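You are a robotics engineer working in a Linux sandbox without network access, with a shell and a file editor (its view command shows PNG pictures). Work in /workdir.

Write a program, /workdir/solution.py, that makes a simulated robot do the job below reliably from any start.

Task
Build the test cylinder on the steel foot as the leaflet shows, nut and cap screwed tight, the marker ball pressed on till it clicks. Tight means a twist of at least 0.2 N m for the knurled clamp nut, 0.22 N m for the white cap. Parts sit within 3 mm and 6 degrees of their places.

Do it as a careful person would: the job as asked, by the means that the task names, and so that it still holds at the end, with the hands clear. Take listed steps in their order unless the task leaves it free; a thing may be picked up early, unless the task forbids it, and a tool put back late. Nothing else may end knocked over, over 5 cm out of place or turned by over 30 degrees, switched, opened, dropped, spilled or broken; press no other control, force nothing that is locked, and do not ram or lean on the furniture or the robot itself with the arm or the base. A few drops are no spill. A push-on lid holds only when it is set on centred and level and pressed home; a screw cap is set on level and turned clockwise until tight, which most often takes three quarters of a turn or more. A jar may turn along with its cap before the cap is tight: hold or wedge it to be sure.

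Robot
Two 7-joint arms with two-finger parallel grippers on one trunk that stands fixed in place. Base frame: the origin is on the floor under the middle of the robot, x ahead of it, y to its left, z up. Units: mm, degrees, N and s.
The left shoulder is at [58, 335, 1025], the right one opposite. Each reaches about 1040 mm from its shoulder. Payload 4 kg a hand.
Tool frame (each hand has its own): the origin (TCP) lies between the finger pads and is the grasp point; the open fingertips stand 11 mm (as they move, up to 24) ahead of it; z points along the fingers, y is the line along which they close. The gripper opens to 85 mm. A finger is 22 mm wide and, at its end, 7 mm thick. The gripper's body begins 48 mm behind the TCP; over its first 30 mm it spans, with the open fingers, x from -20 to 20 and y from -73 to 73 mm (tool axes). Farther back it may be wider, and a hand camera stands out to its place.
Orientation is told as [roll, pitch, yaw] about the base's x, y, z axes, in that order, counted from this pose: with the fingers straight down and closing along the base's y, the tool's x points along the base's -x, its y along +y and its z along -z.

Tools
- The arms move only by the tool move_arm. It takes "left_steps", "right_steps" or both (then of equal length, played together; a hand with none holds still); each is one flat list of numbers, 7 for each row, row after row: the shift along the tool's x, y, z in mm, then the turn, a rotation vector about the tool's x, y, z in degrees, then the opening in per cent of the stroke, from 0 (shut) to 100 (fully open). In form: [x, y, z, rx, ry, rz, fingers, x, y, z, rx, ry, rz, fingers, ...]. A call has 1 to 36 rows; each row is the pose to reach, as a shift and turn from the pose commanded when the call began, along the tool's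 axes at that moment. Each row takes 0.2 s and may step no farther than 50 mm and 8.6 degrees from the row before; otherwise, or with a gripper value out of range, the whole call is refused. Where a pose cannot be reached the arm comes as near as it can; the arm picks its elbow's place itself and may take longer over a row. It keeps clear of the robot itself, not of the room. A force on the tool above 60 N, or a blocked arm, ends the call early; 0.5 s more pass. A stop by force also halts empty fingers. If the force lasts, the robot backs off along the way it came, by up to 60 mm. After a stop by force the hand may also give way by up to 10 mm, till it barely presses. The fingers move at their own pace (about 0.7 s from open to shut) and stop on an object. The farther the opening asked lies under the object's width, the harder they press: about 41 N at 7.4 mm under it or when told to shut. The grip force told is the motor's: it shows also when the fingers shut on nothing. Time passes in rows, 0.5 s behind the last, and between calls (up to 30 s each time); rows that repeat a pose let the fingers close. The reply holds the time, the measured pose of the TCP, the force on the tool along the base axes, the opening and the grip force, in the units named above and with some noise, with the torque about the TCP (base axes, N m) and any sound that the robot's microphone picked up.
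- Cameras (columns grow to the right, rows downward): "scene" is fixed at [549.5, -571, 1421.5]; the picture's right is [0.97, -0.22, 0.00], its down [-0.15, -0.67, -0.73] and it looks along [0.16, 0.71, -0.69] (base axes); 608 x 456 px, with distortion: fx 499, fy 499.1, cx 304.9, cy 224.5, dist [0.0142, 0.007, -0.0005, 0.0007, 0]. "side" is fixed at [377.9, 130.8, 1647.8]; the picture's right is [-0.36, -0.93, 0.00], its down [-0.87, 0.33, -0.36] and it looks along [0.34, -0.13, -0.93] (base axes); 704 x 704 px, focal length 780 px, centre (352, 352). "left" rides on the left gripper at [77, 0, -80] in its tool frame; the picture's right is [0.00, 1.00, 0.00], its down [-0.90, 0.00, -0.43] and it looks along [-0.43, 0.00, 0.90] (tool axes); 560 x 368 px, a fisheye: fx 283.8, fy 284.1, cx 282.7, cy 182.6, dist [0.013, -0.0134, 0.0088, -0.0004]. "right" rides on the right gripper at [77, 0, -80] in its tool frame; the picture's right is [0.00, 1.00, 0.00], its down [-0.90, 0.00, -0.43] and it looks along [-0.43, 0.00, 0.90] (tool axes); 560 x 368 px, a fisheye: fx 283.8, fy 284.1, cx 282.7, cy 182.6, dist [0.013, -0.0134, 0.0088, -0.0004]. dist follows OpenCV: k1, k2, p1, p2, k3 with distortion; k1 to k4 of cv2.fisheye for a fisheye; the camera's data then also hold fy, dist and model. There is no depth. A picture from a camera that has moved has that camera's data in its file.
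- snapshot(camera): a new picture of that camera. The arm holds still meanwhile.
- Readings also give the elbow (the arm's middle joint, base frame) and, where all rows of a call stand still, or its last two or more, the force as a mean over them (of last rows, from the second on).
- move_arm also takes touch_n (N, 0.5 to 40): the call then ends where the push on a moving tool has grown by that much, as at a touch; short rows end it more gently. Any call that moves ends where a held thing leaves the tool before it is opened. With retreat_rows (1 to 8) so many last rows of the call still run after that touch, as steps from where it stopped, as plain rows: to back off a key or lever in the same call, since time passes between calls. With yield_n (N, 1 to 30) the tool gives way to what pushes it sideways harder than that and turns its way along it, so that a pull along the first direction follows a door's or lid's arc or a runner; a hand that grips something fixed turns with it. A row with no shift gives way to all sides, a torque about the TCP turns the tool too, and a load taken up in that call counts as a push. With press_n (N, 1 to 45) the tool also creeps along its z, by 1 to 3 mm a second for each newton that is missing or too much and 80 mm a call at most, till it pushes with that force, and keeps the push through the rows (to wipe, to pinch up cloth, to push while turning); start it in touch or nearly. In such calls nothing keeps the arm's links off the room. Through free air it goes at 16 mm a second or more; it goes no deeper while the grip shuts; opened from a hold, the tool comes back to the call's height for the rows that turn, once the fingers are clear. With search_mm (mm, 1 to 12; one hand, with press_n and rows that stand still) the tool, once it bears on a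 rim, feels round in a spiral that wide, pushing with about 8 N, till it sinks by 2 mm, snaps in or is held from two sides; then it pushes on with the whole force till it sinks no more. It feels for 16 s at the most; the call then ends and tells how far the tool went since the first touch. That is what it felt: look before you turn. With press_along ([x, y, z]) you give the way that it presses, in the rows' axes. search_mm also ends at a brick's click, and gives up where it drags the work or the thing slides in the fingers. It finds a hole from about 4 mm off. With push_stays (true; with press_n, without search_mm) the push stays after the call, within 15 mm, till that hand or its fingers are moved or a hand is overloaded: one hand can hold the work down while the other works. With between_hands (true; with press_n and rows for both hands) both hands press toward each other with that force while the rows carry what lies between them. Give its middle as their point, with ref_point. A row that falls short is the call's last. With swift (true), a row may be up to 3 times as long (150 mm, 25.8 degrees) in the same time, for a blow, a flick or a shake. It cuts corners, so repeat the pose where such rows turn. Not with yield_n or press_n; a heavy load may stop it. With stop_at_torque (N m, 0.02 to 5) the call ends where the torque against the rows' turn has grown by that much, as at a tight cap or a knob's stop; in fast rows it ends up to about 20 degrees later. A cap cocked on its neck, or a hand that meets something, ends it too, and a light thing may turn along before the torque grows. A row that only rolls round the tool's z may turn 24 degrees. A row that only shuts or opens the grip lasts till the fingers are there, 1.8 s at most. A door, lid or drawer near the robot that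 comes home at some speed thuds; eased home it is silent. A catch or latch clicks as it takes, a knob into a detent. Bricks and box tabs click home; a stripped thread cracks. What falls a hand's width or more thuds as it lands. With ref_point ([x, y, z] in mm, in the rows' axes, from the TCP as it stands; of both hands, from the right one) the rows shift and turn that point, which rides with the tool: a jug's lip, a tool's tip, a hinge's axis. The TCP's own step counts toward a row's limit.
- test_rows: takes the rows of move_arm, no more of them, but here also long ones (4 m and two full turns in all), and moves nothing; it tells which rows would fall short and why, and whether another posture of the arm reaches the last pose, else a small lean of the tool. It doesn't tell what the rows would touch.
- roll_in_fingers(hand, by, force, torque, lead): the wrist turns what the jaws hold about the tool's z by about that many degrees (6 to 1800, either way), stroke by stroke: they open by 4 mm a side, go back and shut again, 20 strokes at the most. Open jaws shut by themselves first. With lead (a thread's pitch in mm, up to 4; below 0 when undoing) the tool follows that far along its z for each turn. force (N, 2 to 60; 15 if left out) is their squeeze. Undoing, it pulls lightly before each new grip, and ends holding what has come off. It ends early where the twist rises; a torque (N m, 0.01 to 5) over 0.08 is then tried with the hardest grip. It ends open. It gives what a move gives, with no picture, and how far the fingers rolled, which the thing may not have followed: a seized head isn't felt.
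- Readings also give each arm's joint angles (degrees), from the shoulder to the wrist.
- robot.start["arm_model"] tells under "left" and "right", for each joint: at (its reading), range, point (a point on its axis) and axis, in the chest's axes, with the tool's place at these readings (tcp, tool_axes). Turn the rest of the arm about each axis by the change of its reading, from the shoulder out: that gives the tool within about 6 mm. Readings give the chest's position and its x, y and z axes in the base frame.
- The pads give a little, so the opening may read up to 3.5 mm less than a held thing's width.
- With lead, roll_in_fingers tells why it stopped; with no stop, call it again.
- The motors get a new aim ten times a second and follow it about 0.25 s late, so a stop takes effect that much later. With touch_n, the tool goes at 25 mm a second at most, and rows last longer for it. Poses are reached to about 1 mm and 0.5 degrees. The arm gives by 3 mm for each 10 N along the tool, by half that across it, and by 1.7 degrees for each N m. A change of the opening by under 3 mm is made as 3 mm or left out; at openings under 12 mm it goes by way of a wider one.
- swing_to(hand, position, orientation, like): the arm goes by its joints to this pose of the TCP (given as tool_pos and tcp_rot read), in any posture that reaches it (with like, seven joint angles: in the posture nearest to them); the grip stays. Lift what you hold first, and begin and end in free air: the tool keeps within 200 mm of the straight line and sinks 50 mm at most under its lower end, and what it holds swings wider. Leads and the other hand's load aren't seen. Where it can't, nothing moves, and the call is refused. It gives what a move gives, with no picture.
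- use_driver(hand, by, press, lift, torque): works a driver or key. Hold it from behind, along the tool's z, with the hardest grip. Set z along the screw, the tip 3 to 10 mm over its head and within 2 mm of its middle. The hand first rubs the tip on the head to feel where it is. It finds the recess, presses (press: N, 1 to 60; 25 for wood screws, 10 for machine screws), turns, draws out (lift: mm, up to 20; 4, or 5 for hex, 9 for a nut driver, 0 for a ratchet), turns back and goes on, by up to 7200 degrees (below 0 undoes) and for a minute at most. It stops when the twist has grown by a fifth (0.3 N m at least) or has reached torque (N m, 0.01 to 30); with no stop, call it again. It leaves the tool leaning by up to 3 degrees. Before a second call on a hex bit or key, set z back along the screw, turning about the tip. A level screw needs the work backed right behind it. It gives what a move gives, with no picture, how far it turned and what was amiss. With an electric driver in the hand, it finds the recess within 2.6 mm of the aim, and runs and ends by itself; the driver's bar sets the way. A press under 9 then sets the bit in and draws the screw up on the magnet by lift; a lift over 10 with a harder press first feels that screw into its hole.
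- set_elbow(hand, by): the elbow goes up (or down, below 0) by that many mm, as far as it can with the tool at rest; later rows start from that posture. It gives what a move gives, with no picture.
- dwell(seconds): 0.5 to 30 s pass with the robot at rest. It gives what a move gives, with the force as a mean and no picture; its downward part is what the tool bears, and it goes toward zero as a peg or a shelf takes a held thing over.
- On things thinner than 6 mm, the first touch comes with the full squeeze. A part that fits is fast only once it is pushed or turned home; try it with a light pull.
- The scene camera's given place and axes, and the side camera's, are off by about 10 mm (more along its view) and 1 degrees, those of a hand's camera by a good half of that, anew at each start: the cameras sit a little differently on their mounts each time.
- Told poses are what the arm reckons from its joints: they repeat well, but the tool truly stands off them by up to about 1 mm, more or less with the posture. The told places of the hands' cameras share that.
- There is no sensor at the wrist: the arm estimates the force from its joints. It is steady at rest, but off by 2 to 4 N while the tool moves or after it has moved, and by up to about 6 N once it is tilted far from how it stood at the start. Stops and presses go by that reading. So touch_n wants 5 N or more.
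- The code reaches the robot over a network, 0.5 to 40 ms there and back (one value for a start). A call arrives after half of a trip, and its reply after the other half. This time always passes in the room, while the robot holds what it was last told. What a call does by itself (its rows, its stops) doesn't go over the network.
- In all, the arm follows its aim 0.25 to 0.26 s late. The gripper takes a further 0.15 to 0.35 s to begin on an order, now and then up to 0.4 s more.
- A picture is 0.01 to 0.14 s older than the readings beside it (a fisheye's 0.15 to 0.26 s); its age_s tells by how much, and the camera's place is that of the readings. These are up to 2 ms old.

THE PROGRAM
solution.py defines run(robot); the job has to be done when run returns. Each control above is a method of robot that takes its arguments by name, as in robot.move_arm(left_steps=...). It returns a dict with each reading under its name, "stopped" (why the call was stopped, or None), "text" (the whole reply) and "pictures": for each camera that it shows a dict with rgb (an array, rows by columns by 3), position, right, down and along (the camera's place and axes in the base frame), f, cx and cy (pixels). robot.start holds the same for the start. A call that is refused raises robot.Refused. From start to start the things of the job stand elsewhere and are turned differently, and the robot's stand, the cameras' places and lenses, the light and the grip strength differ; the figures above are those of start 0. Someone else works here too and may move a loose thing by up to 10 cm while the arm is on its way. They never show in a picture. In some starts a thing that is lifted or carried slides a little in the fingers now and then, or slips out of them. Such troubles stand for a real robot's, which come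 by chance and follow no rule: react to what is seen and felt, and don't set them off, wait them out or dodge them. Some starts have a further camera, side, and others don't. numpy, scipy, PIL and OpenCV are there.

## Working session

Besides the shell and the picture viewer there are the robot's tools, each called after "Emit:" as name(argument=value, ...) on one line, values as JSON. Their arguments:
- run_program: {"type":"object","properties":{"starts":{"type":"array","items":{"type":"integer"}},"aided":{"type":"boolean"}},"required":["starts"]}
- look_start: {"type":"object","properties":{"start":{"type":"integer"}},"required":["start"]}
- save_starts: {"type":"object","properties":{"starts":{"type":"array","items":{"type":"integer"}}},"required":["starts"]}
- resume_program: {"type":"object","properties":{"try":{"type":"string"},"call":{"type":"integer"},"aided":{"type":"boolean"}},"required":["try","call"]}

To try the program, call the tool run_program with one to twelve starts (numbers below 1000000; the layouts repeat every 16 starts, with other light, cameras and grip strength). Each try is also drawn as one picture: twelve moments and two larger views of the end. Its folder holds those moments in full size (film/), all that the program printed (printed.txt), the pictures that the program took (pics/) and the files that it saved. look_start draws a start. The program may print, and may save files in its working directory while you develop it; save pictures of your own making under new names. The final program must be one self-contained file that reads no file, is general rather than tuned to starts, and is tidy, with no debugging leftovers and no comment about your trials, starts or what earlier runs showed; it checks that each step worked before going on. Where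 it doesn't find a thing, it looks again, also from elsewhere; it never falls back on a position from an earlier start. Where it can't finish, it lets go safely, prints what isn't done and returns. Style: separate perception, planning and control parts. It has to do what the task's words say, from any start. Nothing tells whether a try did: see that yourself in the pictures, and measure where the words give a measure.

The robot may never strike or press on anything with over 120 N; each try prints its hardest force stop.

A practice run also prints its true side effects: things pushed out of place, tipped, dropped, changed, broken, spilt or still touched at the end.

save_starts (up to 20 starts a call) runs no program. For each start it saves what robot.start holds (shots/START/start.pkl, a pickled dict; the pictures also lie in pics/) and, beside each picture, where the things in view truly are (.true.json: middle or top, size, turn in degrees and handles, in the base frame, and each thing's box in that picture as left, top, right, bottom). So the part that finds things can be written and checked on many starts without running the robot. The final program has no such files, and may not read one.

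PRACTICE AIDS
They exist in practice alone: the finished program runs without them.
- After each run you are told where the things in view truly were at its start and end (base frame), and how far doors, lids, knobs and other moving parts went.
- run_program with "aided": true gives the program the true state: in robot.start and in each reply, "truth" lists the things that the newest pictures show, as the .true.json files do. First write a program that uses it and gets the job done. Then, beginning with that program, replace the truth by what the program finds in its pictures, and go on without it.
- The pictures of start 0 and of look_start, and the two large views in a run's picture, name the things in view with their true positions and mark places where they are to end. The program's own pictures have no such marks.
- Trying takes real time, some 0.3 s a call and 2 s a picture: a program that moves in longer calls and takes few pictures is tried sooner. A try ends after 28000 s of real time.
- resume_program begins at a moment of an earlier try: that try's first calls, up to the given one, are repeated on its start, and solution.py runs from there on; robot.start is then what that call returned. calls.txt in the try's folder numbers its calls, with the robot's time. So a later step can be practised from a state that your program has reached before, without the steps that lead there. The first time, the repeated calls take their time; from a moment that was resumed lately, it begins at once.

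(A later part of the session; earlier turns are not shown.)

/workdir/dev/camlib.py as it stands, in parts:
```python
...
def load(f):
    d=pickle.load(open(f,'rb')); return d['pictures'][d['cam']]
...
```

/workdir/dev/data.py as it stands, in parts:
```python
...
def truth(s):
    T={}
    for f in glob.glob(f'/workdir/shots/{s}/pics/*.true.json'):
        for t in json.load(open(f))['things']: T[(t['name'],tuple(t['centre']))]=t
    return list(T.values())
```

```bash
cd /workdir; cat src/c_spot.py; cat dev/dv.py dev/data.py
```

```text
# ---------- finding and naming the parts ----------

def resting(kind, x, y, table, heading=None):
    """A part with its middle over (x, y): upright, or lying with its axis along `heading`."""
    if heading is None:
        return standing(x, y, table)
    shape = kind.shape
    if shape.sphere:            # it lies on the sphere and on the socket's mouth
        radius, centre = shape.sphere
        axis = unit(level(heading) + np.tan(np.radians(BALL_SLANT)) * UP)
        return Pose(np.array([x, y, table + radius]) - centre * axis, axes_about(axis))
    axis = level(heading)
    return Pose(np.array([x, y, table + shape.radius]) - shape.height / 2 * axis, axes_about(axis))


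def middle(kind, pose):
    return pose.to_base((kind.shape.sphere[1] if kind.shape.sphere else kind.shape.height / 2) * UP)


def is_upright(pose):
    return pose.axes[2, 2] > 0.9


def table_ways(kind, pose):
    """How a part at rest on the table may differ from this pose."""
    if is_upright(pose):
        return SLIDE
    return freedom([(10, 0, 0), (0, 10, 0)], [20 * UP], middle(kind, pose))


def hull_of(pixels):
    return cv2.convexHull(np.asarray(pixels, np.float32))


def centroid(hull):
    moments = cv2.moments(hull)
    return np.array([moments["m10"], moments["m01"]]) / max(moments["m00"], 1e-6)


def silhouette(view, kind, pose):
    """The convex outline of a part. A rod mirrors the table, so it is left out."""
    points = [circle(r, z, 20)[0] for r, low, high in kind.shape.tiers if r > 5 for z in (low, high)]
    if kind.shape.sphere:
        points.append(outline(Shape((), sphere=kind.shape.sphere), pose.to_own(view.camera.place))[0])
    return hull_of(view.project(pose.to_base(np.vstack(points))))


def blobs(view, table):
    """The patches of one colour class that could be a part, as (class, convex outline)."""
    for hue, mask in view.hues.items():
        mask = cv2.morphologyEx(mask.astype(np.uint8), cv2.MORPH_OPEN, np.ones((3, 3), np.uint8))
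        if hue == "blue":       # bridges the logger's label
            mask = cv2.morphologyEx(mask, cv2.MORPH_CLOSE, np.ones((7, 7), np.uint8))
        for contour in cv2.findContours(mask, cv2.RETR_LIST, cv2.CHAIN_APPROX_NONE)[0]:
            pixels = contour[:, 0]
            if cv2.contourArea(contour, True) > -60 or pixels.min() < 1 or np.any(pixels.max(0) > view.size - 2):
                continue
            hull = hull_of(pixels)
            distance = np.linalg.norm(view.on_level(centroid(hull), table) - view.camera.place)
            if distance < 600 and cv2.contourArea(hull) < (170 * view.focal[0] / distance) ** 2:
                yield hue, hull


def lay_on_blob(view, kind, hull, table, heading):
    """The resting pose in which a part covers a blob best, and their overlap."""
    height = min(kind.shape.height, 2 * kind.shape.radius) / 2 if heading is not None or kind is FOOT \
        else kind.shape.height / 2
    aim = view.on_level(centroid(hull), table + height)
    xy = aim[:2]
    for _ in range(3):
        pose = resting(kind, *xy, table, heading)
        model = silhouette(view, kind, pose)
        xy = xy + (aim - view.on_level(centroid(model), table + height))[:2]
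    areas = cv2.contourArea(hull), cv2.contourArea(model)
    shared = min(cv2.intersectConvexConvex(hull, model)[0], *areas)
    return pose, shared / (sum(areas) - shared)


def shade_at(view, pose, points):
    return float(np.median(view.at(view.shade, view.project(pose.to_base(points)))))


def looks_right(view, kind, pose):
    """1 where the brightness of a part's faces is that of its kind, less where it isn't."""
    shape = kind.shape
    if shape.sphere:
        shade = shade_at(view, pose, circle(3, shape.sphere[1], 6)[0])
        marked = shade_at(view, pose, circle(2, 3.0, 6)[0]) < 0.55
    elif not is_upright(pose):
        shade, marked = shade_at(view, pose, circle(2, shape.height / 2, 6)[0]) * 1.15, True
    else:
        radius, _, top = max((tier for tier in shape.tiers if tier[0] > 5), key=lambda tier: tier[2])
        shade = shade_at(view, pose, circle((radius + shape.bore) / 2, top, 12)[0])
        marked = not shape.bore or shade_at(view, pose, circle(1, top, 4)[0]) < 0.8 * shade
    return (1.0 if kind.shade[0] <= shade <= kind.shade[1] else 0.4) * (1.0 if marked else 0.5)


def lying_poses(view, kind, hull, table, count):
    """The likeliest few poses, with their overlaps, in which a lying part covers a blob."""
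    def worth(heading):
        pose, overlap = lay_on_blob(view, kind, hull, table, heading)
        return overlap * looks_right(view, kind, pose)

    best = sorted(range(0, 360, 30), key=worth)[-count:]
    for step in (10, 4):
        best = [max((heading - step, heading, heading + step), key=worth) for heading in best]
    return [lay_on_blob(view, kind, hull, table, heading) for heading in best]


@dataclass
class Sighting:
    """One blob in one view, with a score and a pose for each kind that it may be."""
    view: View
    guesses: dict

    @property
    def place(self):
        kind = max(self.guesses, key=lambda k: self.guesses[k][0])
        return middle(kind, self.guesses[kind][1])[:2]

    def score(self, kind):
        return self.guesses.get(kind, (0.0,))[0]


def sightings(view, table, kinds=KINDS, toppled=False):
    """All that the view shows of these kinds; with `toppled`, parts that lie on their sides too."""
    found = []
    for hue, hull in blobs(view, table):
        guesses = {}
        for kind in (k for k in kinds if k.hue == hue):
            if lay_on_blob(view, kind, hull, table, None)[1] < (0.1 if toppled else 0.3):
                continue
            laid = [] if kind is BALL else [lay_on_blob(view, kind, hull, table, None)]
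            if kind is BALL or (toppled and kind is not FOOT):
                laid += lying_poses(view, kind, hull, table, 1 if kind is BALL else 4)
            for pose, overlap in laid:
                fit = fit_outline(view, kind.shape, pose, table_ways(kind, pose), 3.0)
                score = overlap * fit.support * looks_right(view, kind, fit.pose)
                if fit.seen > 0.6 and score > guesses.get(kind, (0.15,))[0]:
                    guesses[kind] = score, fit.pose
        if guesses:
            found.append(Sighting(view, guesses))
    return found


def name_parts(seen, wanted):
    """Groups sightings by place and gives each wanted kind its group, or None."""
    groups = []
    for sighting in sorted(seen, key=lambda s: -max(guess[0] for guess in s.guesses.values())):
        near = [g for g in groups if np.linalg.norm(g[0].place - sighting.place) < 32]
        if not near:
            groups.append([sighting])
        elif all(s.view is not sighting.view for s in near[0]):
            near[0].append(sighting)
    scores = np.array([[sum(s.score(kind) for s in group) / (len(group) + 0.5) for group in groups]
                       for kind in wanted]).reshape(len(wanted), len(groups))
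    # Other kits have knobs that are much like the small parts, but this kit lies together.
    sure = [groups[row.argmax()][0].place for kind, row in zip(wanted, scores)
            if kind.shape.radius > 15 and len(row) and row.max() > 0.4]
    if len(sure) > 3:
        apart = np.array([min(np.linalg.norm(g[0].place - place) for place in sure) for g in groups])
        scores = scores * np.interp(apart, (200, 400), (1.0, 0.6))
    named = [None] * len(wanted)
    for i, j in zip(*linear_sum_assignment(-scores)):
        if scores[i, j] > 0.28:
            named[i] = [s for s in groups[j] if s.score(wanted[i]) > 0.2]
    return named, scores


# ---------- calibration ----------

def mount_from_pads(views):
    """How a hand's camera truly sits against its told place, judged by the open fingers; or None."""
    best, its_view = Fit(None, 0.0, 0.0), None
    for view in views:
        ways = freedom(10 * np.eye(3), np.eye(3), view.tool.place)
        for depth in sorted(np.arange(-27, 28, 3), key=abs):
            fit = fit_outline(view, pad_edges(), view.tool.shifted(depth * view.told.axes[:, 2]), ways, 36.0)
            if fit.support > 0.5:
                fit = fit_outline(view, pad_edges(), fit.pose, ways, 3.0)
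            if fit.support > best.support:
                best, its_view = fit, view
            if best.support > 0.96:
                break
        if best.support > 0.96:
            break
    if best.support < 0.8:
        return None
    return its_view.told.inverse().times(its_view.tool).times(best.pose.inverse()).times(its_view.told)


def calibrate(tracks, mounts, table):
    """Refines the cameras' mounts and the table's height on parts that several views show.

    `tracks` holds (kind, [(view, pose)]) for parts that stood still. Returns the mounts and the height.
    """
    sides = list(SIDES)
    marks, by_view = [], {}
    for kind, looks in tracks:
        height = kind.shape.sphere[0] if kind is BALL else max(t[2] for t in kind.shape.tiers if t[0] > 5)
        for side in sides:
            own = [(view, middle(kind, pose) if kind is BALL else pose.to_base(height * UP))
                   for view, pose in looks if view.side == side]
            if len(own) > 1:
                for view, point in own:
                    by_view.setdefault(view, []).append((len(marks), view.project(point)))
                marks.append([*np.median([point[:2] for _, point in own], axis=0), height])
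    marks = np.array(marks).reshape(-1, 3)
    pads = np.array([0.0, 38.0, 98.0])          # where the pads are in a camera's frame: it turns about them
    likely = np.concatenate([[0.4, 0.4, 0.4, 0.35, 0.15, 0.15] if mounts[side] is not NO_CORRECTION
                             else [10, 10, 15, 1, 1, 1] for side in sides] + [[30.0], [0.25] * 3 * len(by_view)])

    def refined(x):
        return {side: mounts[side].times(Pose(shift + pads - turn(rotvec) @ pads, turn(rotvec)))
                for side, (shift, rotvec) in zip(sides, x[:12].reshape(2, 2, 3))}

    def residuals(x):
        points = marks + np.column_stack([x[len(likely):].reshape(-1, 2), np.full(len(marks), table + x[12])])
        cameras, errors = refined(x), x[13:len(likely)].reshape(-1, 3)
        misses = [view.project(points[[mark for mark, _ in own]], view.told.times(cameras[view.side]).shifted(error))
                  - [pixel for _, pixel in own] for (view, own), error in zip(by_view.items(), errors)]
        return np.concatenate([miss.ravel() / 0.3 for miss in misses] + [x[:len(likely)] / likely])

    x = least_squares(residuals, np.zeros(len(likely) + 2 * len(marks)), loss="soft_l1", max_nfev=12).x
    return refined(x), table + x[12]


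import sys,glob,importlib,types; sys.path.insert(0,'/workdir/dev')
from data import *
import cv2
src=''.join(open(f).read() for f in sorted(glob.glob('/workdir/src/[a-z]_*.py')))
open('/tmp/sol.py','w').write(src); sys.path.insert(0,'/tmp')
from sol import *
import sol
np.set_printoptions(precision=2,suppress=True,linewidth=200)
KN={k.name:k for k in KINDS}
CAMR=np.column_stack([[0,1,0],unit([-.9029,0,-.4298]),unit([-.4298,0,.9029])])
def mkview(h,p,w=85,corr=NO_CORRECTION):
    R=Rotation.from_matrix(np.column_stack([p['right'],p['down'],p['along']])).as_matrix()@CAMR.T
    return View(p,h,Pose(np.array(p['position'])-R@[77,0,-80],R),w,corr)
def crop(v,shape,pose,S=200,mark=True,half=None):
    pts,_=outline(shape,pose.to_own(v.camera.place)); px=v.project(pose.to_base(pts))
    c=(px.max(0)+px.min(0))/2; half=half or (px.max(0)-px.min(0)).max()/2+6; k=S/2/half
    M=np.array([[k,0,S/2-k*c[0]],[0,k,S/2-k*c[1]]])
    im=cv2.warpAffine(v.rgb.clip(0,255).astype(np.uint8),M,(S,S),flags=cv2.INTER_CUBIC)[...,::-1].copy()
    if mark:
        for q in px@M[:,:2].T+M[:,2]: cv2.circle(im,tuple(np.round(q*8).astype(int)),6,(255,0,255),-1,cv2.LINE_AA,3)
    return im
def sheet(ims,cols,f='/tmp/a.png'):
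    ims=list(ims)+[ims[0]*0]*(-len(ims)%cols)
    cv2.imwrite(f,np.vstack([np.hstack(ims[i:i+cols]) for i in range(0,len(ims),cols)]))
def label(im,t): cv2.putText(im,t,(2,12),0,.4,(0,255,255)); return im
import glob,pickle,json,re,os,numpy as np
def survey(s):
    d=glob.glob(f'/workdir/runs/00[89]_start{s}')[0]
    out=[]
    for f in sorted(glob.glob(d+'/v*.pkl')):
        r=pickle.load(open(f,'rb'))
        if r['cam'] in('left','right'): out.append((r['cam'],r['pictures'][r['cam']]))
    return out
def truth(s):
    T={}
    for f in glob.glob(f'/workdir/shots/{s}/pics/*.true.json'):
        for t in json.load(open(f))['things']: T[(t['name'],tuple(t['centre']))]=t
    return list(T.values())
```

```bash
cd /workdir; for f in xlib xplan xtr e3 e4 e5 e6 e7; do echo "#### $f"; cat dev/$f.py; done; cat /tmp/t3.py
```

```text
#### xlib
import numpy as np, time, pickle
from scipy.spatial.transform import Rotation as Ro
np.set_printoptions(precision=2,suppress=True,linewidth=200)
R0=np.diag([-1.,1,-1])
def rot(rpy): return Ro.from_euler('xyz',rpy,degrees=True).as_matrix()@R0
def rpy(R): return Ro.from_matrix(R@R0).as_euler('xyz',degrees=True)
def lean(head,tilt):
    h=np.array([np.cos(np.radians(head)),np.sin(np.radians(head)),0]);u=np.array([0,0,1.])
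    c,s=np.cos(np.radians(tilt)),np.sin(np.radians(tilt))
    x=c*h+s*u; z=s*h-c*u
    return np.column_stack([x,np.cross(z,x),z])
class X:
    def __init__(s,robot):
        s.r=robot; s.last=robot.start; s.g={h:min(100,robot.start[h+'_width']/.85) for h in ('left','right')}; s.n=0; s.log=[]
    def pose(s,h): return np.array(s.last[h+'_tool_pos']),rot(s.last[h+'_tcp_rot'])
    def call(s,name,show=False,**k):
        t=time.time(); r=getattr(s.r,name)(**k)
        if 'left_tool_pos' in r: s.last=r
        if show: print(name,round(time.time()-t,2),'pics',list(r.get('pictures',{})),r['text'])
        elif r.get('stopped'): print(name,'STOPPED',r['stopped'])
        return r
    def rows(s,h,p,R,g,v=45,w=8,hold=0):
        p0,Ra=s.pose(h); d=Ra.T@(np.array(p,float)-p0); rv=np.degrees(Ro.from_matrix(Ra.T@R).as_rotvec())
        n=max(1,int(np.ceil(max(np.linalg.norm(d)/v,np.linalg.norm(rv)/w))))
        return [[*(d*f),*(rv*f),g] for f in list(np.arange(1,n+1)/n)+[1]*hold]
    def go(s,h,p=None,R=None,g=None,v=45,w=8,hold=0,show=False,**k):
        if g is not None: s.g[h]=g
        p0,Ra=s.pose(h)
        p=p0 if p is None else p; R=Ra if R is None else R
        while True:
            rows=s.rows(h,p,R,s.g[h],v,w,hold)
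            r=s.call('move_arm',show=show,**{h+'_steps':[float(a) for b in rows[:36] for a in b]},**k)
            if len(rows)<=36 or r.get('stopped'): return r
    def rel(s,h,d,**k): return s.go(h,s.pose(h)[0]+np.array(d),**k)
    def grip(s,h,g,show=False):
        s.g[h]=g; return s.call('move_arm',show=show,**{h+'_steps':[0,0,0,0,0,0,g]})
    def st(s,h,tag=''):
        r=s.last; print(tag,h,'t',r['time_s'],'p',r[h+'_tool_pos'],'rot',r[h+'_tcp_rot'],'F',r[h+'_force'],'T',r[h+'_torque'],'w',r[h+'_width'],'gf',r[h+'_gripper_force'],'q',r[h+'_joint angles'],r.get('stopped'))
    def snap(s,cam,tag='',show=False):
        r=s.call('snapshot',show=show,camera=cam); s.n+=1
        d={k:v for k,v in r.items()}; d['tag']=tag; d['cam']=cam
        pickle.dump(d,open(f'v{s.n:03d}.pkl','wb'))
        return r
def truth(r,name,i=0):
    T=[t for t in r['truth'] if t['name']==name]
    return T[i]
#### xplan
def tipz(w): return 24.2-57.15*(1-np.sqrt(1-((w/2-6)/57.15)**2))
def boxpts(x,y,z,step=8):
    ax=[np.linspace(a,b,max(2,int(np.ceil(abs(b-a)/step))+1)) for a,b in (x,y,z)]
    G=np.stack(np.meshgrid(*ax,indexing='ij'),-1)
    m=np.ones(G.shape[:3],bool); m[1:-1,1:-1,1:-1]=False
    return G[m]
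def handpts(w):
    t=tipz(w); y=w/2; P=[]
    for s in (1,-1):
        P+=[boxpts((-11,11),(s*y,s*(y+8)),(t-20,t)),boxpts((-13,13),(s*y,s*(y+16)),(t-40,t-20)),boxpts((-20,20),(s*y,s*(y+32)),(-85,t-40),10)]
    P+=[boxpts((-57,-30),(-22,22),(-112,-74),10),boxpts((66,97),(-11,11),(-105,-75),12),boxpts((35,74),(-46,46),(-157,-130),15)]
    a=np.radians(np.arange(0,360,20))
    for z in np.arange(-90,-360,-15):
        r=38 if z>-240 else 48
        P.append(np.c_[r*np.cos(a),r*np.sin(a),a*0+z])
    return np.vstack(P)
def clear(P,obs):
    o=np.array(obs); dr=np.linalg.norm(P[:,None,:2]-o[None,:,:2],axis=2)-o[:,2]; dz=P[:,2,None]-o[:,3]
    return np.where((dr>0)&(dz>0),np.hypot(dr,dz),np.maximum(dr,dz)).min()
SH={'left':np.array([58,335,1025.]),'right':np.array([58,-335,1025.])}
def obstacles(things,skip):
    O=[]
    for t in things:
        if t is skip: continue
        c=t['centre']
        if t['name']=='steel foot': O+=[(c[0],c[1],26,767),(c[0],c[1],20,895)]
        else: O.append((c[0],c[1],t['size'][0]/2+(8 if 'ball' in t['name'] else 0),t['foot_top_z'][1]))
    return O
def corner_pose(xy,z,head,tilt,w):
    R=lean(head,tilt); return np.array([xy[0],xy[1],z])-R@np.array([-11,0,tipz(w)]),R
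def best(hand,xy,z,tilt,w,wopen,obs):
    out=[]; d=np.array(xy[:2])-SH[hand][:2]; a0=np.degrees(np.arctan2(d[1],d[0]))
    for da in range(-60,61,5):
        p,R=corner_pose(xy,z,a0+da,tilt,w); r=np.linalg.norm(p-309.5*R[:,2]-SH[hand])
        if not 300<r<715: continue
        c=clear(handpts(wopen)@R.T+p,obs)
        out.append((min(c,20)-abs(da)*.1,a0+da,c))
    return max(out) if out else None
#### xtr
def tr(x,names,cam='scene'):
    r=x.snap(cam)
    for t in r['truth']:
        if t['name'] in names: print('   TRUTH',t['name'],t['centre'],'tilt',t['tilt'],'yaw',t['yaw'],t['foot_top_z'])
    return r['truth']
def fine(x,h,p,R):
    x.go(h,p,R); x.go(h,p,R)
def roll(x,h,ang,step,g,lead=0,hold=0,**k):
    n=int(np.ceil(abs(ang)/step)); x.g[h]=g
    rows=[[0,0,lead*ang*f/360,0,0,ang*f,g] for f in list(np.arange(1,n+1)/n)+[1]*hold]
    return x.call('move_arm',**{h+'_steps':[float(a) for b in rows for a in b]},**k)
def extra(r): return [l for l in r['text'].split('\n') if not l.startswith(('left_','right_','chest','time_s'))]
def tz(x): return (x.last['left_torque'][2],x.last['right_torque'][2],x.last['left_tcp_rot'][2],x.last['left_joint angles'][6])
#### e3
def run(robot):
    x=X(robot); h='right'
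    x.go(h,[600,-300,950],lean(10,45)); x.st(h)
    p0,R=x.pose(h); c=np.zeros(3)
    def step(d,n=1,hold=0,**k):
        nonlocal c
        d=np.array(d,float); c=c+d
        rows=[[*(R.T@d*f),0,0,0,100] for f in list(np.arange(1,n+1)/n)+[1]*hold]
        r=x.call('move_arm',right_steps=[float(a) for b in rows for a in b],**k)
        print('step',d,n,hold,'err',x.pose(h)[0]-p0-c,'rot',np.degrees(Ro.from_matrix(x.pose(h)[1]@R.T).as_rotvec()),'F',r['right_force'],'T',r['right_torque'],r['time_s'])
    for i in range(3): step([0,0,0])
    step([0,0,0],1,10)
    for i in range(5): step([0.3,0,0])
    for i in range(5): step([-0.3,0,0])
    for i in range(3): step([0,1,0])
    for i in range(3): step([0,-1,0])
    for i in range(4): step([0,0,-5],2)
    for i in range(2): step([0,0,20],2)
    for i in range(4): step([0,0,-5],2,touch_n=8)
    step([0,0,0],1,5)
    step([30,0,0],2); step([0,0,-5],2);step([0,0,-5],2); step([-30,0,0],2); step([0,0,-5],2);step([0,0,-5],2);
    x.go(h,[450,-450,1050],lean(20,30))
    h='left'
    R=lean(-18,0); x.go(h,[649,149,970],R,g=50); fine(x,h,[649,149,920],R); x.snap(h)
    x.go(h,[649,149,878+23.8],R,v=5,touch_n=8); x.st(h); x.snap(h)
    for i in range(4):
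        r=x.call('roll_in_fingers',show=True,hand=h,by=720,lead=1.25,torque=0.3)
        x.st(h); tr(x,['steel foot','knurled clamp nut','brass weight']); x.snap(h)
#### e4
def roll(x,h,ang,step,g,lead=0,hold=0,**k):
    n=int(np.ceil(abs(ang)/step)); x.g[h]=g
    rows=[[0,0,lead*ang*f/360,0,0,ang*f,g] for f in list(np.arange(1,n+1)/n)+[1]*hold]
    return x.call('move_arm',**{h+'_steps':[float(a) for b in rows for a in b]},**k)
def run(robot):
    x=X(robot); h='right'; F=[649,149]; t0=time.time()
    p,R=corner_pose(F,743,39,62,52)
    x.go(h,[520,-150,950],lean(39,50)); x.go('left',[649,149,1020],lean(-18,0),g=45)
    back=np.array([-np.cos(np.radians(39)),-np.sin(np.radians(39)),0])
    x.go(h,p+back*70+[0,0,100],R,g=80); x.go(h,p+back*70+[0,0,20],R); x.go(h,p+[0,0,20],R,v=15); x.st(h); x.snap(h)
    x.go(h,p,R,v=5,touch_n=8); x.st(h); x.grip(h,0); x.st(h,'hold'); x.snap(h)
    T=tr(x,['steel foot']); F=[t for t in T if t['name']=='steel foot'][0]['centre']
    h='left'
    roll(x,h,-165,24,45); x.st(h); R=x.pose(h)[1]
    x.go(h,[F[0],F[1],920],R); x.snap(h)
    x.go(h,[F[0],F[1],878+23.8],R,v=5,touch_n=8); x.st(h)
    for i in range(8):
        x.grip(h,26); x.st(h,'shut')
        r=roll(x,h,310,24 if i<6 else 9,26,1.25,stop_at_torque=0.2); x.st(h,'turned'); print(time.time()-t0)
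        if r['stopped']: 
            tr(x,['steel foot','knurled clamp nut'])
            if i>=5: break
        x.grip(h,40); q=x.last['left_joint angles'][6]; roll(x,h,-150-q,24,40); x.st(h,'back')
    print(r['text'])
    x.snap(h); x.snap('right')
    x.grip(h,40); x.st(h,'open'); roll(x,h,-90,24,40); x.st(h,'back'); x.grip(h,0); x.st(h,'hard')
    for i in range(8):
        r=roll(x,h,2,2,0,hold=2); print(x.last['left_tcp_rot'],x.last['left_torque'],x.last['right_torque'],x.last['right_tcp_rot'],[l for l in r['text'].split('\n') if 'sound' in l or 'hear' in l])
    tr(x,['steel foot','knurled clamp nut'])
    for i in range(8):
        r=roll(x,h,5,5,0,hold=2); print(x.last['left_tcp_rot'],x.last['left_torque'],x.last['right_torque'],x.last['right_tcp_rot'],[l for l in r['text'].split('\n') if 'sound' in l or 'hear' in l])
    tr(x,['steel foot','knurled clamp nut']); print(r['text'],list(r))
    x.grip(h,40); x.st(h,'open'); x.st('right')
#### e5
def run(robot):
    x=X(robot); h='left'; x.g['right']=0; t0=time.time()
    x.grip(h,40); roll(x,h,60,24,40); print('free',tz(x)); x.grip(h,0); print('shut',tz(x))
    for i in range(3):
        r=roll(x,h,24,8,0); print('turn',tz(x),extra(r)); tr(x,['steel foot','knurled clamp nut'])
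    x.grip(h,40); print('open',tz(x))
    r=x.call('roll_in_fingers',hand=h,by=120,lead=1.25,torque=0.3,force=40); print(extra(r),r['stopped'],tz(x),r['time_s']); tr(x,['steel foot','knurled clamp nut'])
    x.g[h]=60; x.rel(h,[0,0,120]); 
    x.grip('right',85); p,R=x.pose('right'); x.go('right',p-R[:,2]*90); x.st('right')
    x.go('right',[560,50,790],lean(45,80)); x.st('right'); x.snap('right','side')
    x.go('right',[520,0,950],lean(45,80)); x.st('right')
    T=tr(x,['steel foot','wooden sleeve','white cap']); F=[t for t in T if t['name']=='steel foot'][0]['centre']
    # sleeve
    x.go(h,[700,200,1000],lean(-18,45),g=85); x.st(h)
    p,R=corner_pose([885,80],848,-18,45,52)
    x.go(h,p+[0,0,50],R); x.snap(h,'pre'); x.go(h,p,R,v=8,touch_n=8); x.grip(h,0); x.st(h,'shut'); x.snap(h)
    p,R=x.pose(h); off=R.T@(np.array([885,80,740])-p)
    x.go(h,p+[0,0,170],R); x.st(h,'up'); R=lean(-18,45); q=np.array([F[0],F[1],900])-R@off
    x.go(h,q+[0,0,10],R); x.go(h,q,R,v=5); x.st(h,'over'); x.snap(h); x.snap('right')
    x.go(h,q+[0,0,-125],R,v=5,touch_n=7); x.st(h,'low'); x.snap(h)
    x.rel(h,[0,0,-25],v=3,touch_n=7); x.st(h,'placed'); print('   bottom',x.pose(h)[0]+x.pose(h)[1]@off); x.snap(h)
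    x.grip(h,85); p,R=x.pose(h); x.go(h,p+[0,0,60]); x.snap(h); tr(x,['steel foot','wooden sleeve'])
    # cap
    p,R=corner_pose([681,273],748,-10,45,52)
    x.go(h,[p[0],p[1],960],R); x.go(h,p+[0,0,35],R); x.snap(h); x.go(h,p,R,v=8,touch_n=8); x.grip(h,0); x.st(h,'shut'); x.snap(h)
    p,R=x.pose(h); off=R.T@(np.array([681,273,740])-p)
    x.go(h,[p[0],p[1],1000],R); x.go(h,[640,150,1020],R); x.st(h,'shown'); print(x.pose(h)[0]+x.pose(h)[1]@off)
    x.go('right',[625,60,955],lean(75,105)); x.st('right'); x.snap('right','capside')
    x.go('right',[625,40,915],lean(75,120)); x.st('right'); x.snap('right','capunder')
    x.go('right',[560,0,880],lean(55,90)); x.st('right')
    R=lean(-18,45); q=np.array([F[0],F[1],905])-R@off
    x.go(h,q+[0,0,10],R); x.go(h,q,R,v=5); x.snap(h); x.snap('right')
    x.rel(h,[0,0,-30],v=3,touch_n=7); x.st(h,'placed'); print('   bottom',x.pose(h)[0]+x.pose(h)[1]@off); x.snap(h); x.snap('right')
    x.grip(h,85); p,R=x.pose(h); x.go(h,p+[0,0,60]); x.snap(h); x.snap('right'); tr(x,['steel foot','wooden sleeve','white cap'])
    print(time.time()-t0)
#### e6
def run(robot):
    x=X(robot); t0=time.time(); F=[649,150]
    x.go('left',[649,150,1040],lean(-18,0),g=80); x.st('left')
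    h='right'; x.go(h,[520,-100,1020],lean(39,60))
    r=x.call('swing_to',hand=h,position=[520,-100,1020],orientation=[float(a) for a in rpy(lean(39,60))],like=[10,40,-35,110,0,-40,35]); x.st(h,'swung'); print(extra(r))
    p,R=corner_pose(F,743,39,62,52)
    back=np.array([-np.cos(np.radians(39)),-np.sin(np.radians(39)),0])
    x.go(h,p+back*70+[0,0,100],R,g=80); x.go(h,p+back*70+[0,0,10],R); x.go(h,p+[0,0,3],R,v=15); x.st(h); x.snap(h)
    x.go(h,p,R,v=5,touch_n=8); x.st(h); x.grip(h,0); x.st(h,'hold'); x.snap(h)
    T=tr(x,['steel foot']); F=[t for t in T if t['name']=='steel foot'][0]['centre']
    h='left'; roll(x,h,-100,24,80); x.st(h); R=x.pose(h)[1]
    x.go(h,[F[0],F[1],950],R); x.snap(h)
    x.go(h,[F[0],F[1],899+20.6],R,v=5,touch_n=8); x.st(h)
    done=False
    for i in range(7):
        x.grip(h,58); x.st(h,'shut')
        r=roll(x,h,240,24,58,0.8); print('turned',tz(x),extra(r),time.time()-t0); x.st(h)
        tr(x,['steel foot','white cap','wooden sleeve'])
        a=x.last['left_torque'][2]; x.grip(h,72); b=x.last['left_torque'][2]; print('twist',a-b)
        roll(x,h,-240,24,72); x.st(h,'back')
        if a-b>0.15: break
    x.grip(h,0); print('shut',tz(x))
    for i in range(5):
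        r=roll(x,h,15,5,0); print('turn',tz(x),extra(r)); tr(x,['steel foot','white cap'])
    x.grip(h,72); print('open',tz(x))
    x.rel(h,[0,0,100]); x.go(h,[500,400,1050],lean(-20,30))
    h='right'; x.grip(h,85); p,R=x.pose(h); x.go(h,p+back*70+[0,0,10],R); x.go(h,p+back*90+[0,0,200],R); x.st(h)
    T=tr(x,['steel foot','white cap']); F=[t for t in T if t['name']=='white cap'][0]['centre']
    B=np.array([651.6,-227.3,752.5])
    x.go(h,[620,-220,950],lean(60,0),g=50); x.go(h,[B[0],B[1],800],lean(133,0)); x.st(h); x.snap(h,'ball')
    x.go(h,[B[0],B[1],742+23.8],lean(133,0),v=8,touch_n=8); x.grip(h,0); x.st(h,'shut'); x.snap(h)
    p,R=x.pose(h); off=R.T@(B-p)
    x.go(h,[B[0],B[1],950]); x.go(h,[600,-100,1000],lean(60,40)); R=lean(39,82); q=np.array([F[0],F[1],920+22.5+5])-R@off
    x.go(h,q+back*40+[0,0,10],R); x.st(h); x.snap(h); x.go(h,q+[0,0,5],R,v=15); x.go(h,q,R,v=5); x.st(h,'over'); x.snap(h)
    x.go('left',[655,260,880],lean(-95,90)); x.st('left'); x.snap('left'); tr(x,['marker ball','white cap'])
    print(time.time()-t0)
    for f in (6,10,15,20):
        r=x.rel(h,[0,0,-18],v=2,touch_n=f); x.st(h,'press'); print(x.pose(h)[0]+x.pose(h)[1]@off,extra(r)); x.snap('left'); tr(x,['marker ball','white cap'])
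        if 'click' in r['text']: break
    x.snap(h); x.grip(h,60); p,R=x.pose(h); x.go(h,p+back*60+[0,0,20]); x.snap(h); x.snap('left'); tr(x,['marker ball','white cap','steel foot'])
#### e7
def both(x,T,hold=1):
    rows={}
    n=max(len(x.rows(h,*T[h],100)) for h in T)
    for h in T:
        p0,Ra=x.pose(h); p,R=T[h]; d=Ra.T@(np.array(p,float)-p0); rv=np.degrees(Ro.from_matrix(Ra.T@R).as_rotvec())
        rows[h+'_steps']=[float(a) for f in list(np.arange(1,n+1)/n)+[1]*hold for a in (*(d*f),*(rv*f),100)]
    x.call('move_arm',**rows)
    for h in T: x.snap(h)
def run(robot):
    x=X(robot); t0=time.time(); S={'left':1,'right':-1}
    way={h:-np.sign(robot.start[h+'_joint angles'][6])*S[h] for h in S}

    both(x,{h:([600,240*S[h],960],lean(180,0)) for h in S})
    both(x,{h:([600,240*S[h],960],lean(90*way[h],0)) for h in S})
    both(x,{h:([660,240*S[h],960],lean(0,10)) for h in S})
    both(x,{h:([610,320*S[h],940],lean(-10*S[h],45)) for h in S})
    both(x,{h:([640,130*S[h],940],lean(-30*S[h],45)) for h in S})
    both(x,{h:([520,520*S[h],1000],lean(20*S[h],45)) for h in S})
    x.snap('scene'); print(time.time()-t0, t0)
import sys; sys.path.insert(0,'/workdir/dev')
from dv import *
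import time
CAL={};TC=pickle.load(open('/tmp/tc.pkl','rb')); D=[]; TB=[]
for s in range(16):
    T=truth(s); t0=time.time()
    V=[mkview(h,p) for h,p in survey(s)[:10]]; table=740
    cor={h:mount_from_pads([v for v in V if v.side==h][::-1]) for h in SIDES}; t1=time.time()
    if None in cor.values(): print('PAD FAIL',s); cor={h:c or NO_CORRECTION for h,c in cor.items()}
    for v in V: v.correct(cor[v.side])
    seen=[x for v in V for x in sightings(v,table)]
    named,sc=name_parts(seen,LEAFLET)
    tr=[(kd,[(x.view,x.guesses[kd][1]) for x in g if x.score(kd)>.45]) for kd,g in zip(LEAFLET,named) if g]; t2=time.time()
    cor,table=calibrate(tr,cor,table); TB.append(table)
    for v in V: v.correct(cor[v.side])
    E={'left':[],'right':[]}
    for kd,looks in tr:
        for v,p in looks:
            if kd is BALL: continue
            c=fit_outline(v,kd.shape,standing(*p.place[:2],table)).pose.place[:2]
            E[v.side].append(min([c-t['centre'][:2] for t in T if t['name']==kd.name],key=np.linalg.norm))
    for h in E:
        D.append([*(cor[h].place-TC[s,h].place),*(rotvec_of(cor[h].axes)-rotvec_of(TC[s,h].axes))])
        print(s,h,'%.1f %.1f %.1f'%(t1-t0,t2-t1,time.time()-t2),'table %.1f'%table,np.array(D[-1]),len(E[h]),'err',np.median(E[h],0),np.median(np.abs(E[h]-np.median(E[h],0)),0)*1.5)
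    CAL[s]=cor,table
print(np.mean(D,0),np.std(D,0),np.mean(TB),np.std(TB))
pickle.dump(CAL,open('/tmp/cal2.pkl','wb'))
```

```bash
cd /workdir; python3 - <<'E'
import pickle,pprint,numpy as np
s=pickle.load(open('shots/0/start.pkl','rb'))
print(s.keys())
pprint.pprint(s['arm_model'],width=200,compact=True)
import sys; sys.path.insert(0,'dev')
from data import *
for t in truth(0): print(t)
E
ls runs/003_start0 runs/003_start0/pics runs/006_start0/pics runs/007_start0/pics | head -120 | tr '\n' ' '
```

```text
dict_keys(['stopped', 'text', 'time_s', 'left_tool_pos', 'left_tcp_rot', 'left_force', 'left_torque', 'left_width', 'left_gripper_force', 'left_joint angles', 'left_elbow', 'right_tool_pos', 'right_tcp_rot', 'right_force', 'right_torque', 'right_width', 'right_gripper_force', 'right_joint angles', 'right_elbow', 'chest position', 'chest axes', 'pictures', 'arm_model'])
{'left': {'at': [-25.72, 41.75, -67.43, 80.98, 38.35, 82.24, 138.74],
          'axis': [[0.0, 0.0, -1.0], [-0.4339, 0.9009, 0.0], [0.5999, 0.2889, 0.7461], [0.4541, 0.6448, -0.6149], [0.7446, -0.6536, -0.1354], [0.6597, 0.7516, -0.0002], [-0.0005, 0.0002, -1.0]],
          'point': [[60.0, 330.0, -128.4], [57.7, 334.8, 0.0], [181.1, 401.4, 157.0], [304.4, 458.0, 317.8], [456.7, 317.7, 293.5], [535.5, 248.3, 279.2], [535.3, 248.2, 111.7]],
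          'range': [[-175.0, 175.0], [-126.0, 126.0], [-175.0, 175.0], [2.0, 145.0], [-175.0, 175.0], [-117.0, 117.0], [-175.0, 175.0]],
          'slides': [False, False, False, False, False, False, False],
          'tcp': [535.2, 248.3, -30.3],
          'tool_axes': [[-1.0, 0.0003, 0.0005], [0.0003, 1.0, 0.0002], [-0.0005, 0.0002, -1.0]]},
 'right': {'at': [-2.97, 18.59, -41.01, 79.09, 12.11, 86.74, 142.63],
           'axis': [[0.0, 0.0, 1.0], [0.0519, 0.9987, 0.0], [-0.3183, 0.0165, -0.9479], [-0.582, 0.7859, 0.2091], [-0.7951, -0.6039, 0.0567], [-0.6048, 0.7963, -0.0003], [-0.0004, 0.0001, 1.0]],
           'point': [[60.0, -330.0, -128.4], [59.7, -335.4, 0.0], [126.4, -345.2, 199.4], [189.6, -343.7, 400.2], [351.6, -212.8, 389.7], [435.7, -148.7, 383.7], [435.7, -148.6, 216.2]],
           'range': [[-175.0, 175.0], [-126.0, 126.0], [-175.0, 175.0], [2.0, 145.0], [-175.0, 175.0], [-117.0, 117.0], [-175.0, 175.0]],
           'slides': [False, False, False, False, False, False, False],
           'tcp': [435.7, -148.6, 74.2],
           'tool_axes': [[-1.0, 0.0026, -0.0004], [0.0026, 1.0, -0.0001], [0.0004, -0.0001, -1.0]]}}
{'name': 'steel foot', 'centre': [648.0, 148.0, 817.0], 'size': [52.0, 52.0, 153.0], 'yaw': 130.0, 'tilt': 0, 'foot_top_z': [740.0, 893.0], 'box': [186, 190, 231, 269]}
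{'name': 'brass weight', 'centre': [729.0, 7.0, 747.0], 'size': [38.0, 38.0, 15.0], 'yaw': -65.0, 'tilt': 0, 'foot_top_z': [740.0, 755.0], 'box': [124, 236, 149, 262]}
{'name': 'white spacer', 'centre': [660.0, 62.0, 750.0], 'size': [28.0, 28.0, 20.0], 'yaw': 167.0, 'tilt': 0, 'foot_top_z': [740.0, 760.0], 'box': [144, 204, 167, 227]}
{'name': 'red damper', 'centre': [757.0, 97.0, 747.0], 'size': [38.0, 38.0, 14.0], 'yaw': -140.0, 'tilt': 0, 'foot_top_z': [740.0, 754.0], 'box': [190, 256, 202, 276]}
{'name': 'blue logger', 'centre': [631.0, -37.0, 750.0], 'size': [38.0, 38.0, 20.0], 'yaw': -18.0, 'tilt': 0, 'foot_top_z': [740.0, 760.0], 'box': [84, 184, 110, 211]}
{'name': 'black spacer', 'centre': [595.0, 46.0, 747.0], 'size': [24.0, 24.0, 15.0], 'yaw': -153.0, 'tilt': 0, 'foot_top_z': [740.0, 755.0], 'box': [128, 165, 147, 184]}
{'name': 'brass weight', 'centre': [743.0, -109.0, 747.0], 'size': [38.0, 38.0, 15.0], 'yaw': -175.0, 'tilt': 0, 'foot_top_z': [740.0, 755.0], 'box': [75, 238, 98, 261]}
{'name': 'wooden sleeve', 'centre': [885.0, 80.0, 808.0], 'size': [52.0, 52.0, 136.0], 'yaw': -164.0, 'tilt': 0, 'foot_top_z': [740.0, 876.0], 'box': [159, 299, 215, 382]}
{'name': 'knurled clamp nut', 'centre': [670.0, -102.0, 747.0], 'size': [26.0, 26.0, 15.0], 'yaw': -149.0, 'tilt': 0, 'foot_top_z': [740.0, 755.0], 'box': [68, 209, 83, 225]}
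{'name': 'white cap', 'centre': [681.0, 273.0, 755.0], 'size': [52.0, 52.0, 30.0], 'yaw': 77.0, 'tilt': 0, 'foot_top_z': [740.0, 770.0], 'box': [281, 213, 318, 250]}
{'name': 'marker ball', 'centre': [655.0, -231.0, 752.0], 'size': [25.0, 25.0, 35.0], 'yaw': -47.0, 'tilt': 82, 'foot_top_z': [737.0, 767.0], 'box': [21, 198, 34, 216]}
runs/003_start0: calls.txt film film.png pics printed.txt solution.py v001.pkl v002.pkl v003.pkl v004.pkl v005.pkl v006.pkl v007.pkl v008.pkl v009.pkl v010.pkl v011.pkl v012.pkl v013.pkl v014.pkl v015.pkl v016.pkl v017.pkl v018.pkl v019.pkl v020.pkl v021.pkl v022.pkl v023.pkl v024.pkl v025.pkl v026.pkl v027.pkl v028.pkl v029.pkl v030.pkl v031.pkl v032.pkl v033.pkl v034.pkl v035.pkl v036.pkl v037.pkl v038.pkl v039.pkl v040.pkl v041.pkl v042.pkl  runs/003_start0/pics: 000_left.json 000_left.png 000_right.json 000_right.png 000_scene.json 000_scene.png 000_side.json 000_side.png 011_left.json 011_left.png 014_left.json 014_left.png 020_left.json 020_left.png 023_left.json 023_left.png 027_left.json 027_left.png 028_scene.json 028_scene.png 033_left.json 033_left.png 036_left.json 036_left.png 042_left.json 042_left.png 045_left.json 045_left.png 049_left.json 049_left.png 050_scene.json 050_scene.png 055_left.json 055_left.png 058_left.json 058_left.png 064_left.json 064_left.png 067_left.json 067_left.png 071_left.json 071_left.png 072_scene.json 072_scene.png 076_left.json 076_left.png 080_left.json 080_left.png 086_left.json 086_left.png 089_left.json 089_left.png 093_left.json 093_left.png 094_scene.json 094_scene.png 098_left.json 098_left.png 102_left.json 102_left.png 108_left.json 108_left.png 110_left.json 110_left.png 115_left.json 115_left.png 116_scene.json 116_scene.png 120_left.json 
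```

View /workdir/start0/pics/000_scene.png

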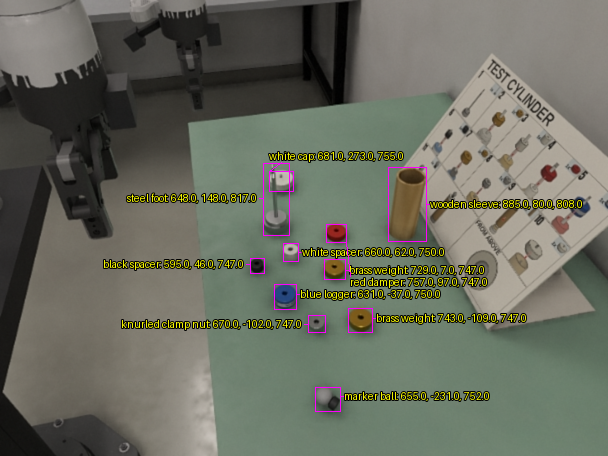

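```bash
cd /workdir; ls runs/009_start0/pics runs/002_start0/pics | tr '\n' ' '; cat dev/mont.py; cat dev/e2.py; python3 - <<'E'
import pickle,glob
for d in ['003_start0','006_start0','007_start0']:
    print(d,[(f[-7:-4],(r:=pickle.load(open(f,'rb')))['cam'][0],r['tag']) for f in sorted(glob.glob(f'/workdir/runs/{d}/v*.pkl'))])
E
```

```text
runs/002_start0/pics: 000_left.json 000_left.png 000_right.json 000_right.png 000_scene.json 000_scene.png 000_side.json 000_side.png 006_right.json 006_right.png 009_left.json 009_left.png 012_left.json 012_left.png 015_left.json 015_left.png 017_left.json 017_left.png 019_left.json 019_left.png 021_left.json 021_left.png 026_right.json 026_right.png 028_right.json 028_right.png 031_right.json 031_right.png 033_right.json 033_right.png 037_left.json 037_left.png 039_left.json 039_left.png 040_right.json 040_right.png 042_left.json 042_left.png 043_right.json 043_right.png 044_scene.json 044_scene.png 045_side.json 045_side.png  runs/009_start0/pics: 000_left.json 000_left.png 000_right.json 000_right.png 000_scene.json 000_scene.png 000_side.json 000_side.png 002_left.json 002_left.png 003_right.json 003_right.png 006_left.json 006_left.png 007_right.json 007_right.png 009_left.json 009_left.png 010_right.json 010_right.png 013_left.json 013_left.png 014_right.json 014_right.png 016_left.json 016_left.png 017_right.json 017_right.png 019_left.json 019_left.png 020_right.json 020_right.png 021_scene.json 021_scene.png import sys,glob
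from PIL import Image, ImageDraw
def mont(files,out,cols=3,scale=1.0,crop=None):
    ims=[Image.open(f).convert('RGB') for f in files]
    if crop: ims=[i.crop(crop) for i in ims]
    ims=[i.resize((int(i.width*scale),int(i.height*scale)),Image.LANCZOS) for i in ims]
    w=max(i.width for i in ims);h=max(i.height for i in ims)
    W=Image.new('RGB',(w*cols,h*((len(ims)+cols-1)//cols)))
    for k,i in enumerate(ims):
        ImageDraw.Draw(i).text((3,3),files[k].split('/')[-1],fill=(255,255,0))
        W.paste(i,(w*(k%cols),h*(k//cols)))
    W.save(out)
if __name__=='__main__':
    out=sys.argv[1];cols=int(sys.argv[2]);scale=float(sys.argv[3]);a=sys.argv[4:];crop=None
    if a[0].startswith('c='): crop=tuple(map(int,a[0][2:].split(',')));a=a[1:]
    mont(a,out,cols,scale,crop)
def tr(x,names,cam='scene'):
    r=x.snap(cam)
    for t in r['truth']:
        if t['name'] in names: print('   TRUTH',t['name'],t['centre'],'tilt',t['tilt'],'yaw',t['yaw'],t['foot_top_z'])
    return r['truth']
def fine(x,h,p,R):
    x.go(h,p,R); x.go(h,p,R)
def run(robot):
    x=X(robot); T=robot.start['truth']; print([t['name'] for t in T])
    seen={}
    for t in T: seen[(t['name'],tuple(t['centre']))]=t
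    T=list(seen.values())
    get=lambda n,i=0:[t for t in T if t['name']==n][i]
    x.go('right',[450,-450,1050],lean(100,0)); x.go('right',[450,-450,1050],lean(20,30))
    x.go('left',[480,350,1050],lean(-100,0)); x.go('left',[550,300,1000],lean(-20,45))
    foot=get('steel foot'); F=foot['centre']; top=765; h='left'
    for name in ['brass weight','white spacer','red damper','blue logger','black spacer','brass weight','knurled clamp nut']:
        t=get(name); w=t['size'][0]; H=t['size'][2]
        b=best(h,t['centre'],742,45,w,w+16,obstacles(T,t)); print('=====',name,b)
        p,R=corner_pose(t['centre'],742,b[1],45,w)
        x.go(h,[p[0],p[1],950],R,g=(w+16)/.85); fine(x,h,p+[0,0,35],R); x.snap(h,'pre')
        x.go(h,p,R,v=8,touch_n=8); x.st(h,'down')
        x.grip(h,0); x.st(h,'shut'); x.snap(h,'shut')
        p,R=x.pose(h); off=R.T@(np.array([*t['centre'][:2],740])-p); tl=R.T@[0,0,1]
        x.go(h,[p[0],p[1],950]); x.st(h,'up'); T.remove(t)
        R=lean(-18,45); q=np.array([F[0],F[1],900])-R@off
        x.go(h,[q[0],q[1],950],R); fine(x,h,q,R); x.st(h,'over'); x.snap(h,'over')
        x.go(h,q+[0,0,top-900-6],R,v=5,touch_n=7); x.st(h,'placed'); print('   bottom z',(x.pose(h)[0]+x.pose(h)[1]@off)); x.snap(h,'placed')
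        x.grip(h,(w+16)/.85); x.st(h,'open')
        p,R=x.pose(h); x.go(h,p-R[:,2]*50); x.go(h,[*x.pose(h)[0][:2],950])
        x.snap(h,'after')
        Tn=tr(x,[name,'steel foot']); F=[t for t in Tn if t['name']=='steel foot'][0]['centre']; top+=H
003_start0 [('001', 'l', 'pre'), ('002', 'l', 'shut'), ('003', 'l', 'over'), ('004', 'l', 'placed'), ('005', 'l', 'after'), ('006', 's', ''), ('007', 'l', 'pre'), ('008', 'l', 'shut'), ('009', 'l', 'over'), ('010', 'l', 'placed'), ('011', 'l', 'after'), ('012', 's', ''), ('013', 'l', 'pre'), ('014', 'l', 'shut'), ('015', 'l', 'over'), ('016', 'l', 'placed'), ('017', 'l', 'after'), ('018', 's', ''), ('019', 'l', 'pre'), ('020', 'l', 'shut'), ('021', 'l', 'over'), ('022', 'l', 'placed'), ('023', 'l', 'after'), ('024', 's', ''), ('025', 'l', 'pre'), ('026', 'l', 'shut'), ('027', 'l', 'over'), ('028', 'l', 'placed'), ('029', 'l', 'after'), ('030', 's', ''), ('031', 'l', 'pre'), ('032', 'l', 'shut'), ('033', 'l', 'over'), ('034', 'l', 'placed'), ('035', 'l', 'after'), ('036', 's', ''), ('037', 'l', 'pre'), ('038', 'l', 'shut'), ('039', 'l', 'over'), ('040', 'l', 'placed'), ('041', 'l', 'after'), ('042', 's', '')]
006_start0 [('001', 's', ''), ('002', 's', ''), ('003', 's', ''), ('004', 's', ''), ('005', 'r', 'side'), ('006', 's', ''), ('007', 'l', 'pre'), ('008', 'l', ''), ('009', 'l', ''), ('010', 'r', ''), ('011', 'l', ''), ('012', 'l', ''), ('013', 'l', ''), ('014', 's', ''), ('015', 'l', ''), ('016', 'l', ''), ('017', 'r', 'capside'), ('018', 'r', 'capunder'), ('019', 'l', ''), ('020', 'r', ''), ('021', 'l', ''), ('022', 'r', ''), ('023', 'l', ''), ('024', 'r', ''), ('025', 's', '')]
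007_start0 [('001', 'r', ''), ('002', 'r', ''), ('003', 's', ''), ('004', 'l', ''), ('005', 's', ''), ('006', 's', ''), ('007', 's', ''), ('008', 's', ''), ('009', 's', ''), ('010', 's', ''), ('011', 's', ''), ('012', 's', ''), ('013', 's', ''), ('014', 's', ''), ('015', 's', ''), ('016', 's', ''), ('017', 's', ''), ('018', 'r', 'ball'), ('019', 'r', ''), ('020', 'r', ''), ('021', 'r', ''), ('022', 'l', ''), ('023', 's', ''), ('024', 'l', ''), ('025', 's', ''), ('026', 'l', ''), ('027', 's', ''), ('028', 'l', ''), ('029', 's', ''), ('030', 'l', ''), ('031', 's', ''), ('032', 'r', ''), ('033', 'r', ''), ('034', 'l', ''), ('035', 's', '')]
```

```bash
cd /workdir; python3 dev/mont.py /tmp/a.png 2 1.6 runs/002_start0/pics/0{26,28,31,33}_right.png; P=runs/003_start0/pics; python3 dev/mont.py /tmp/b.png 3 1 $P/0{11,14,20,23,27}_left.png $P/{098,102,108,110,115}_left.png $P/{120,124}_left.png
```

```text
(no output)
```

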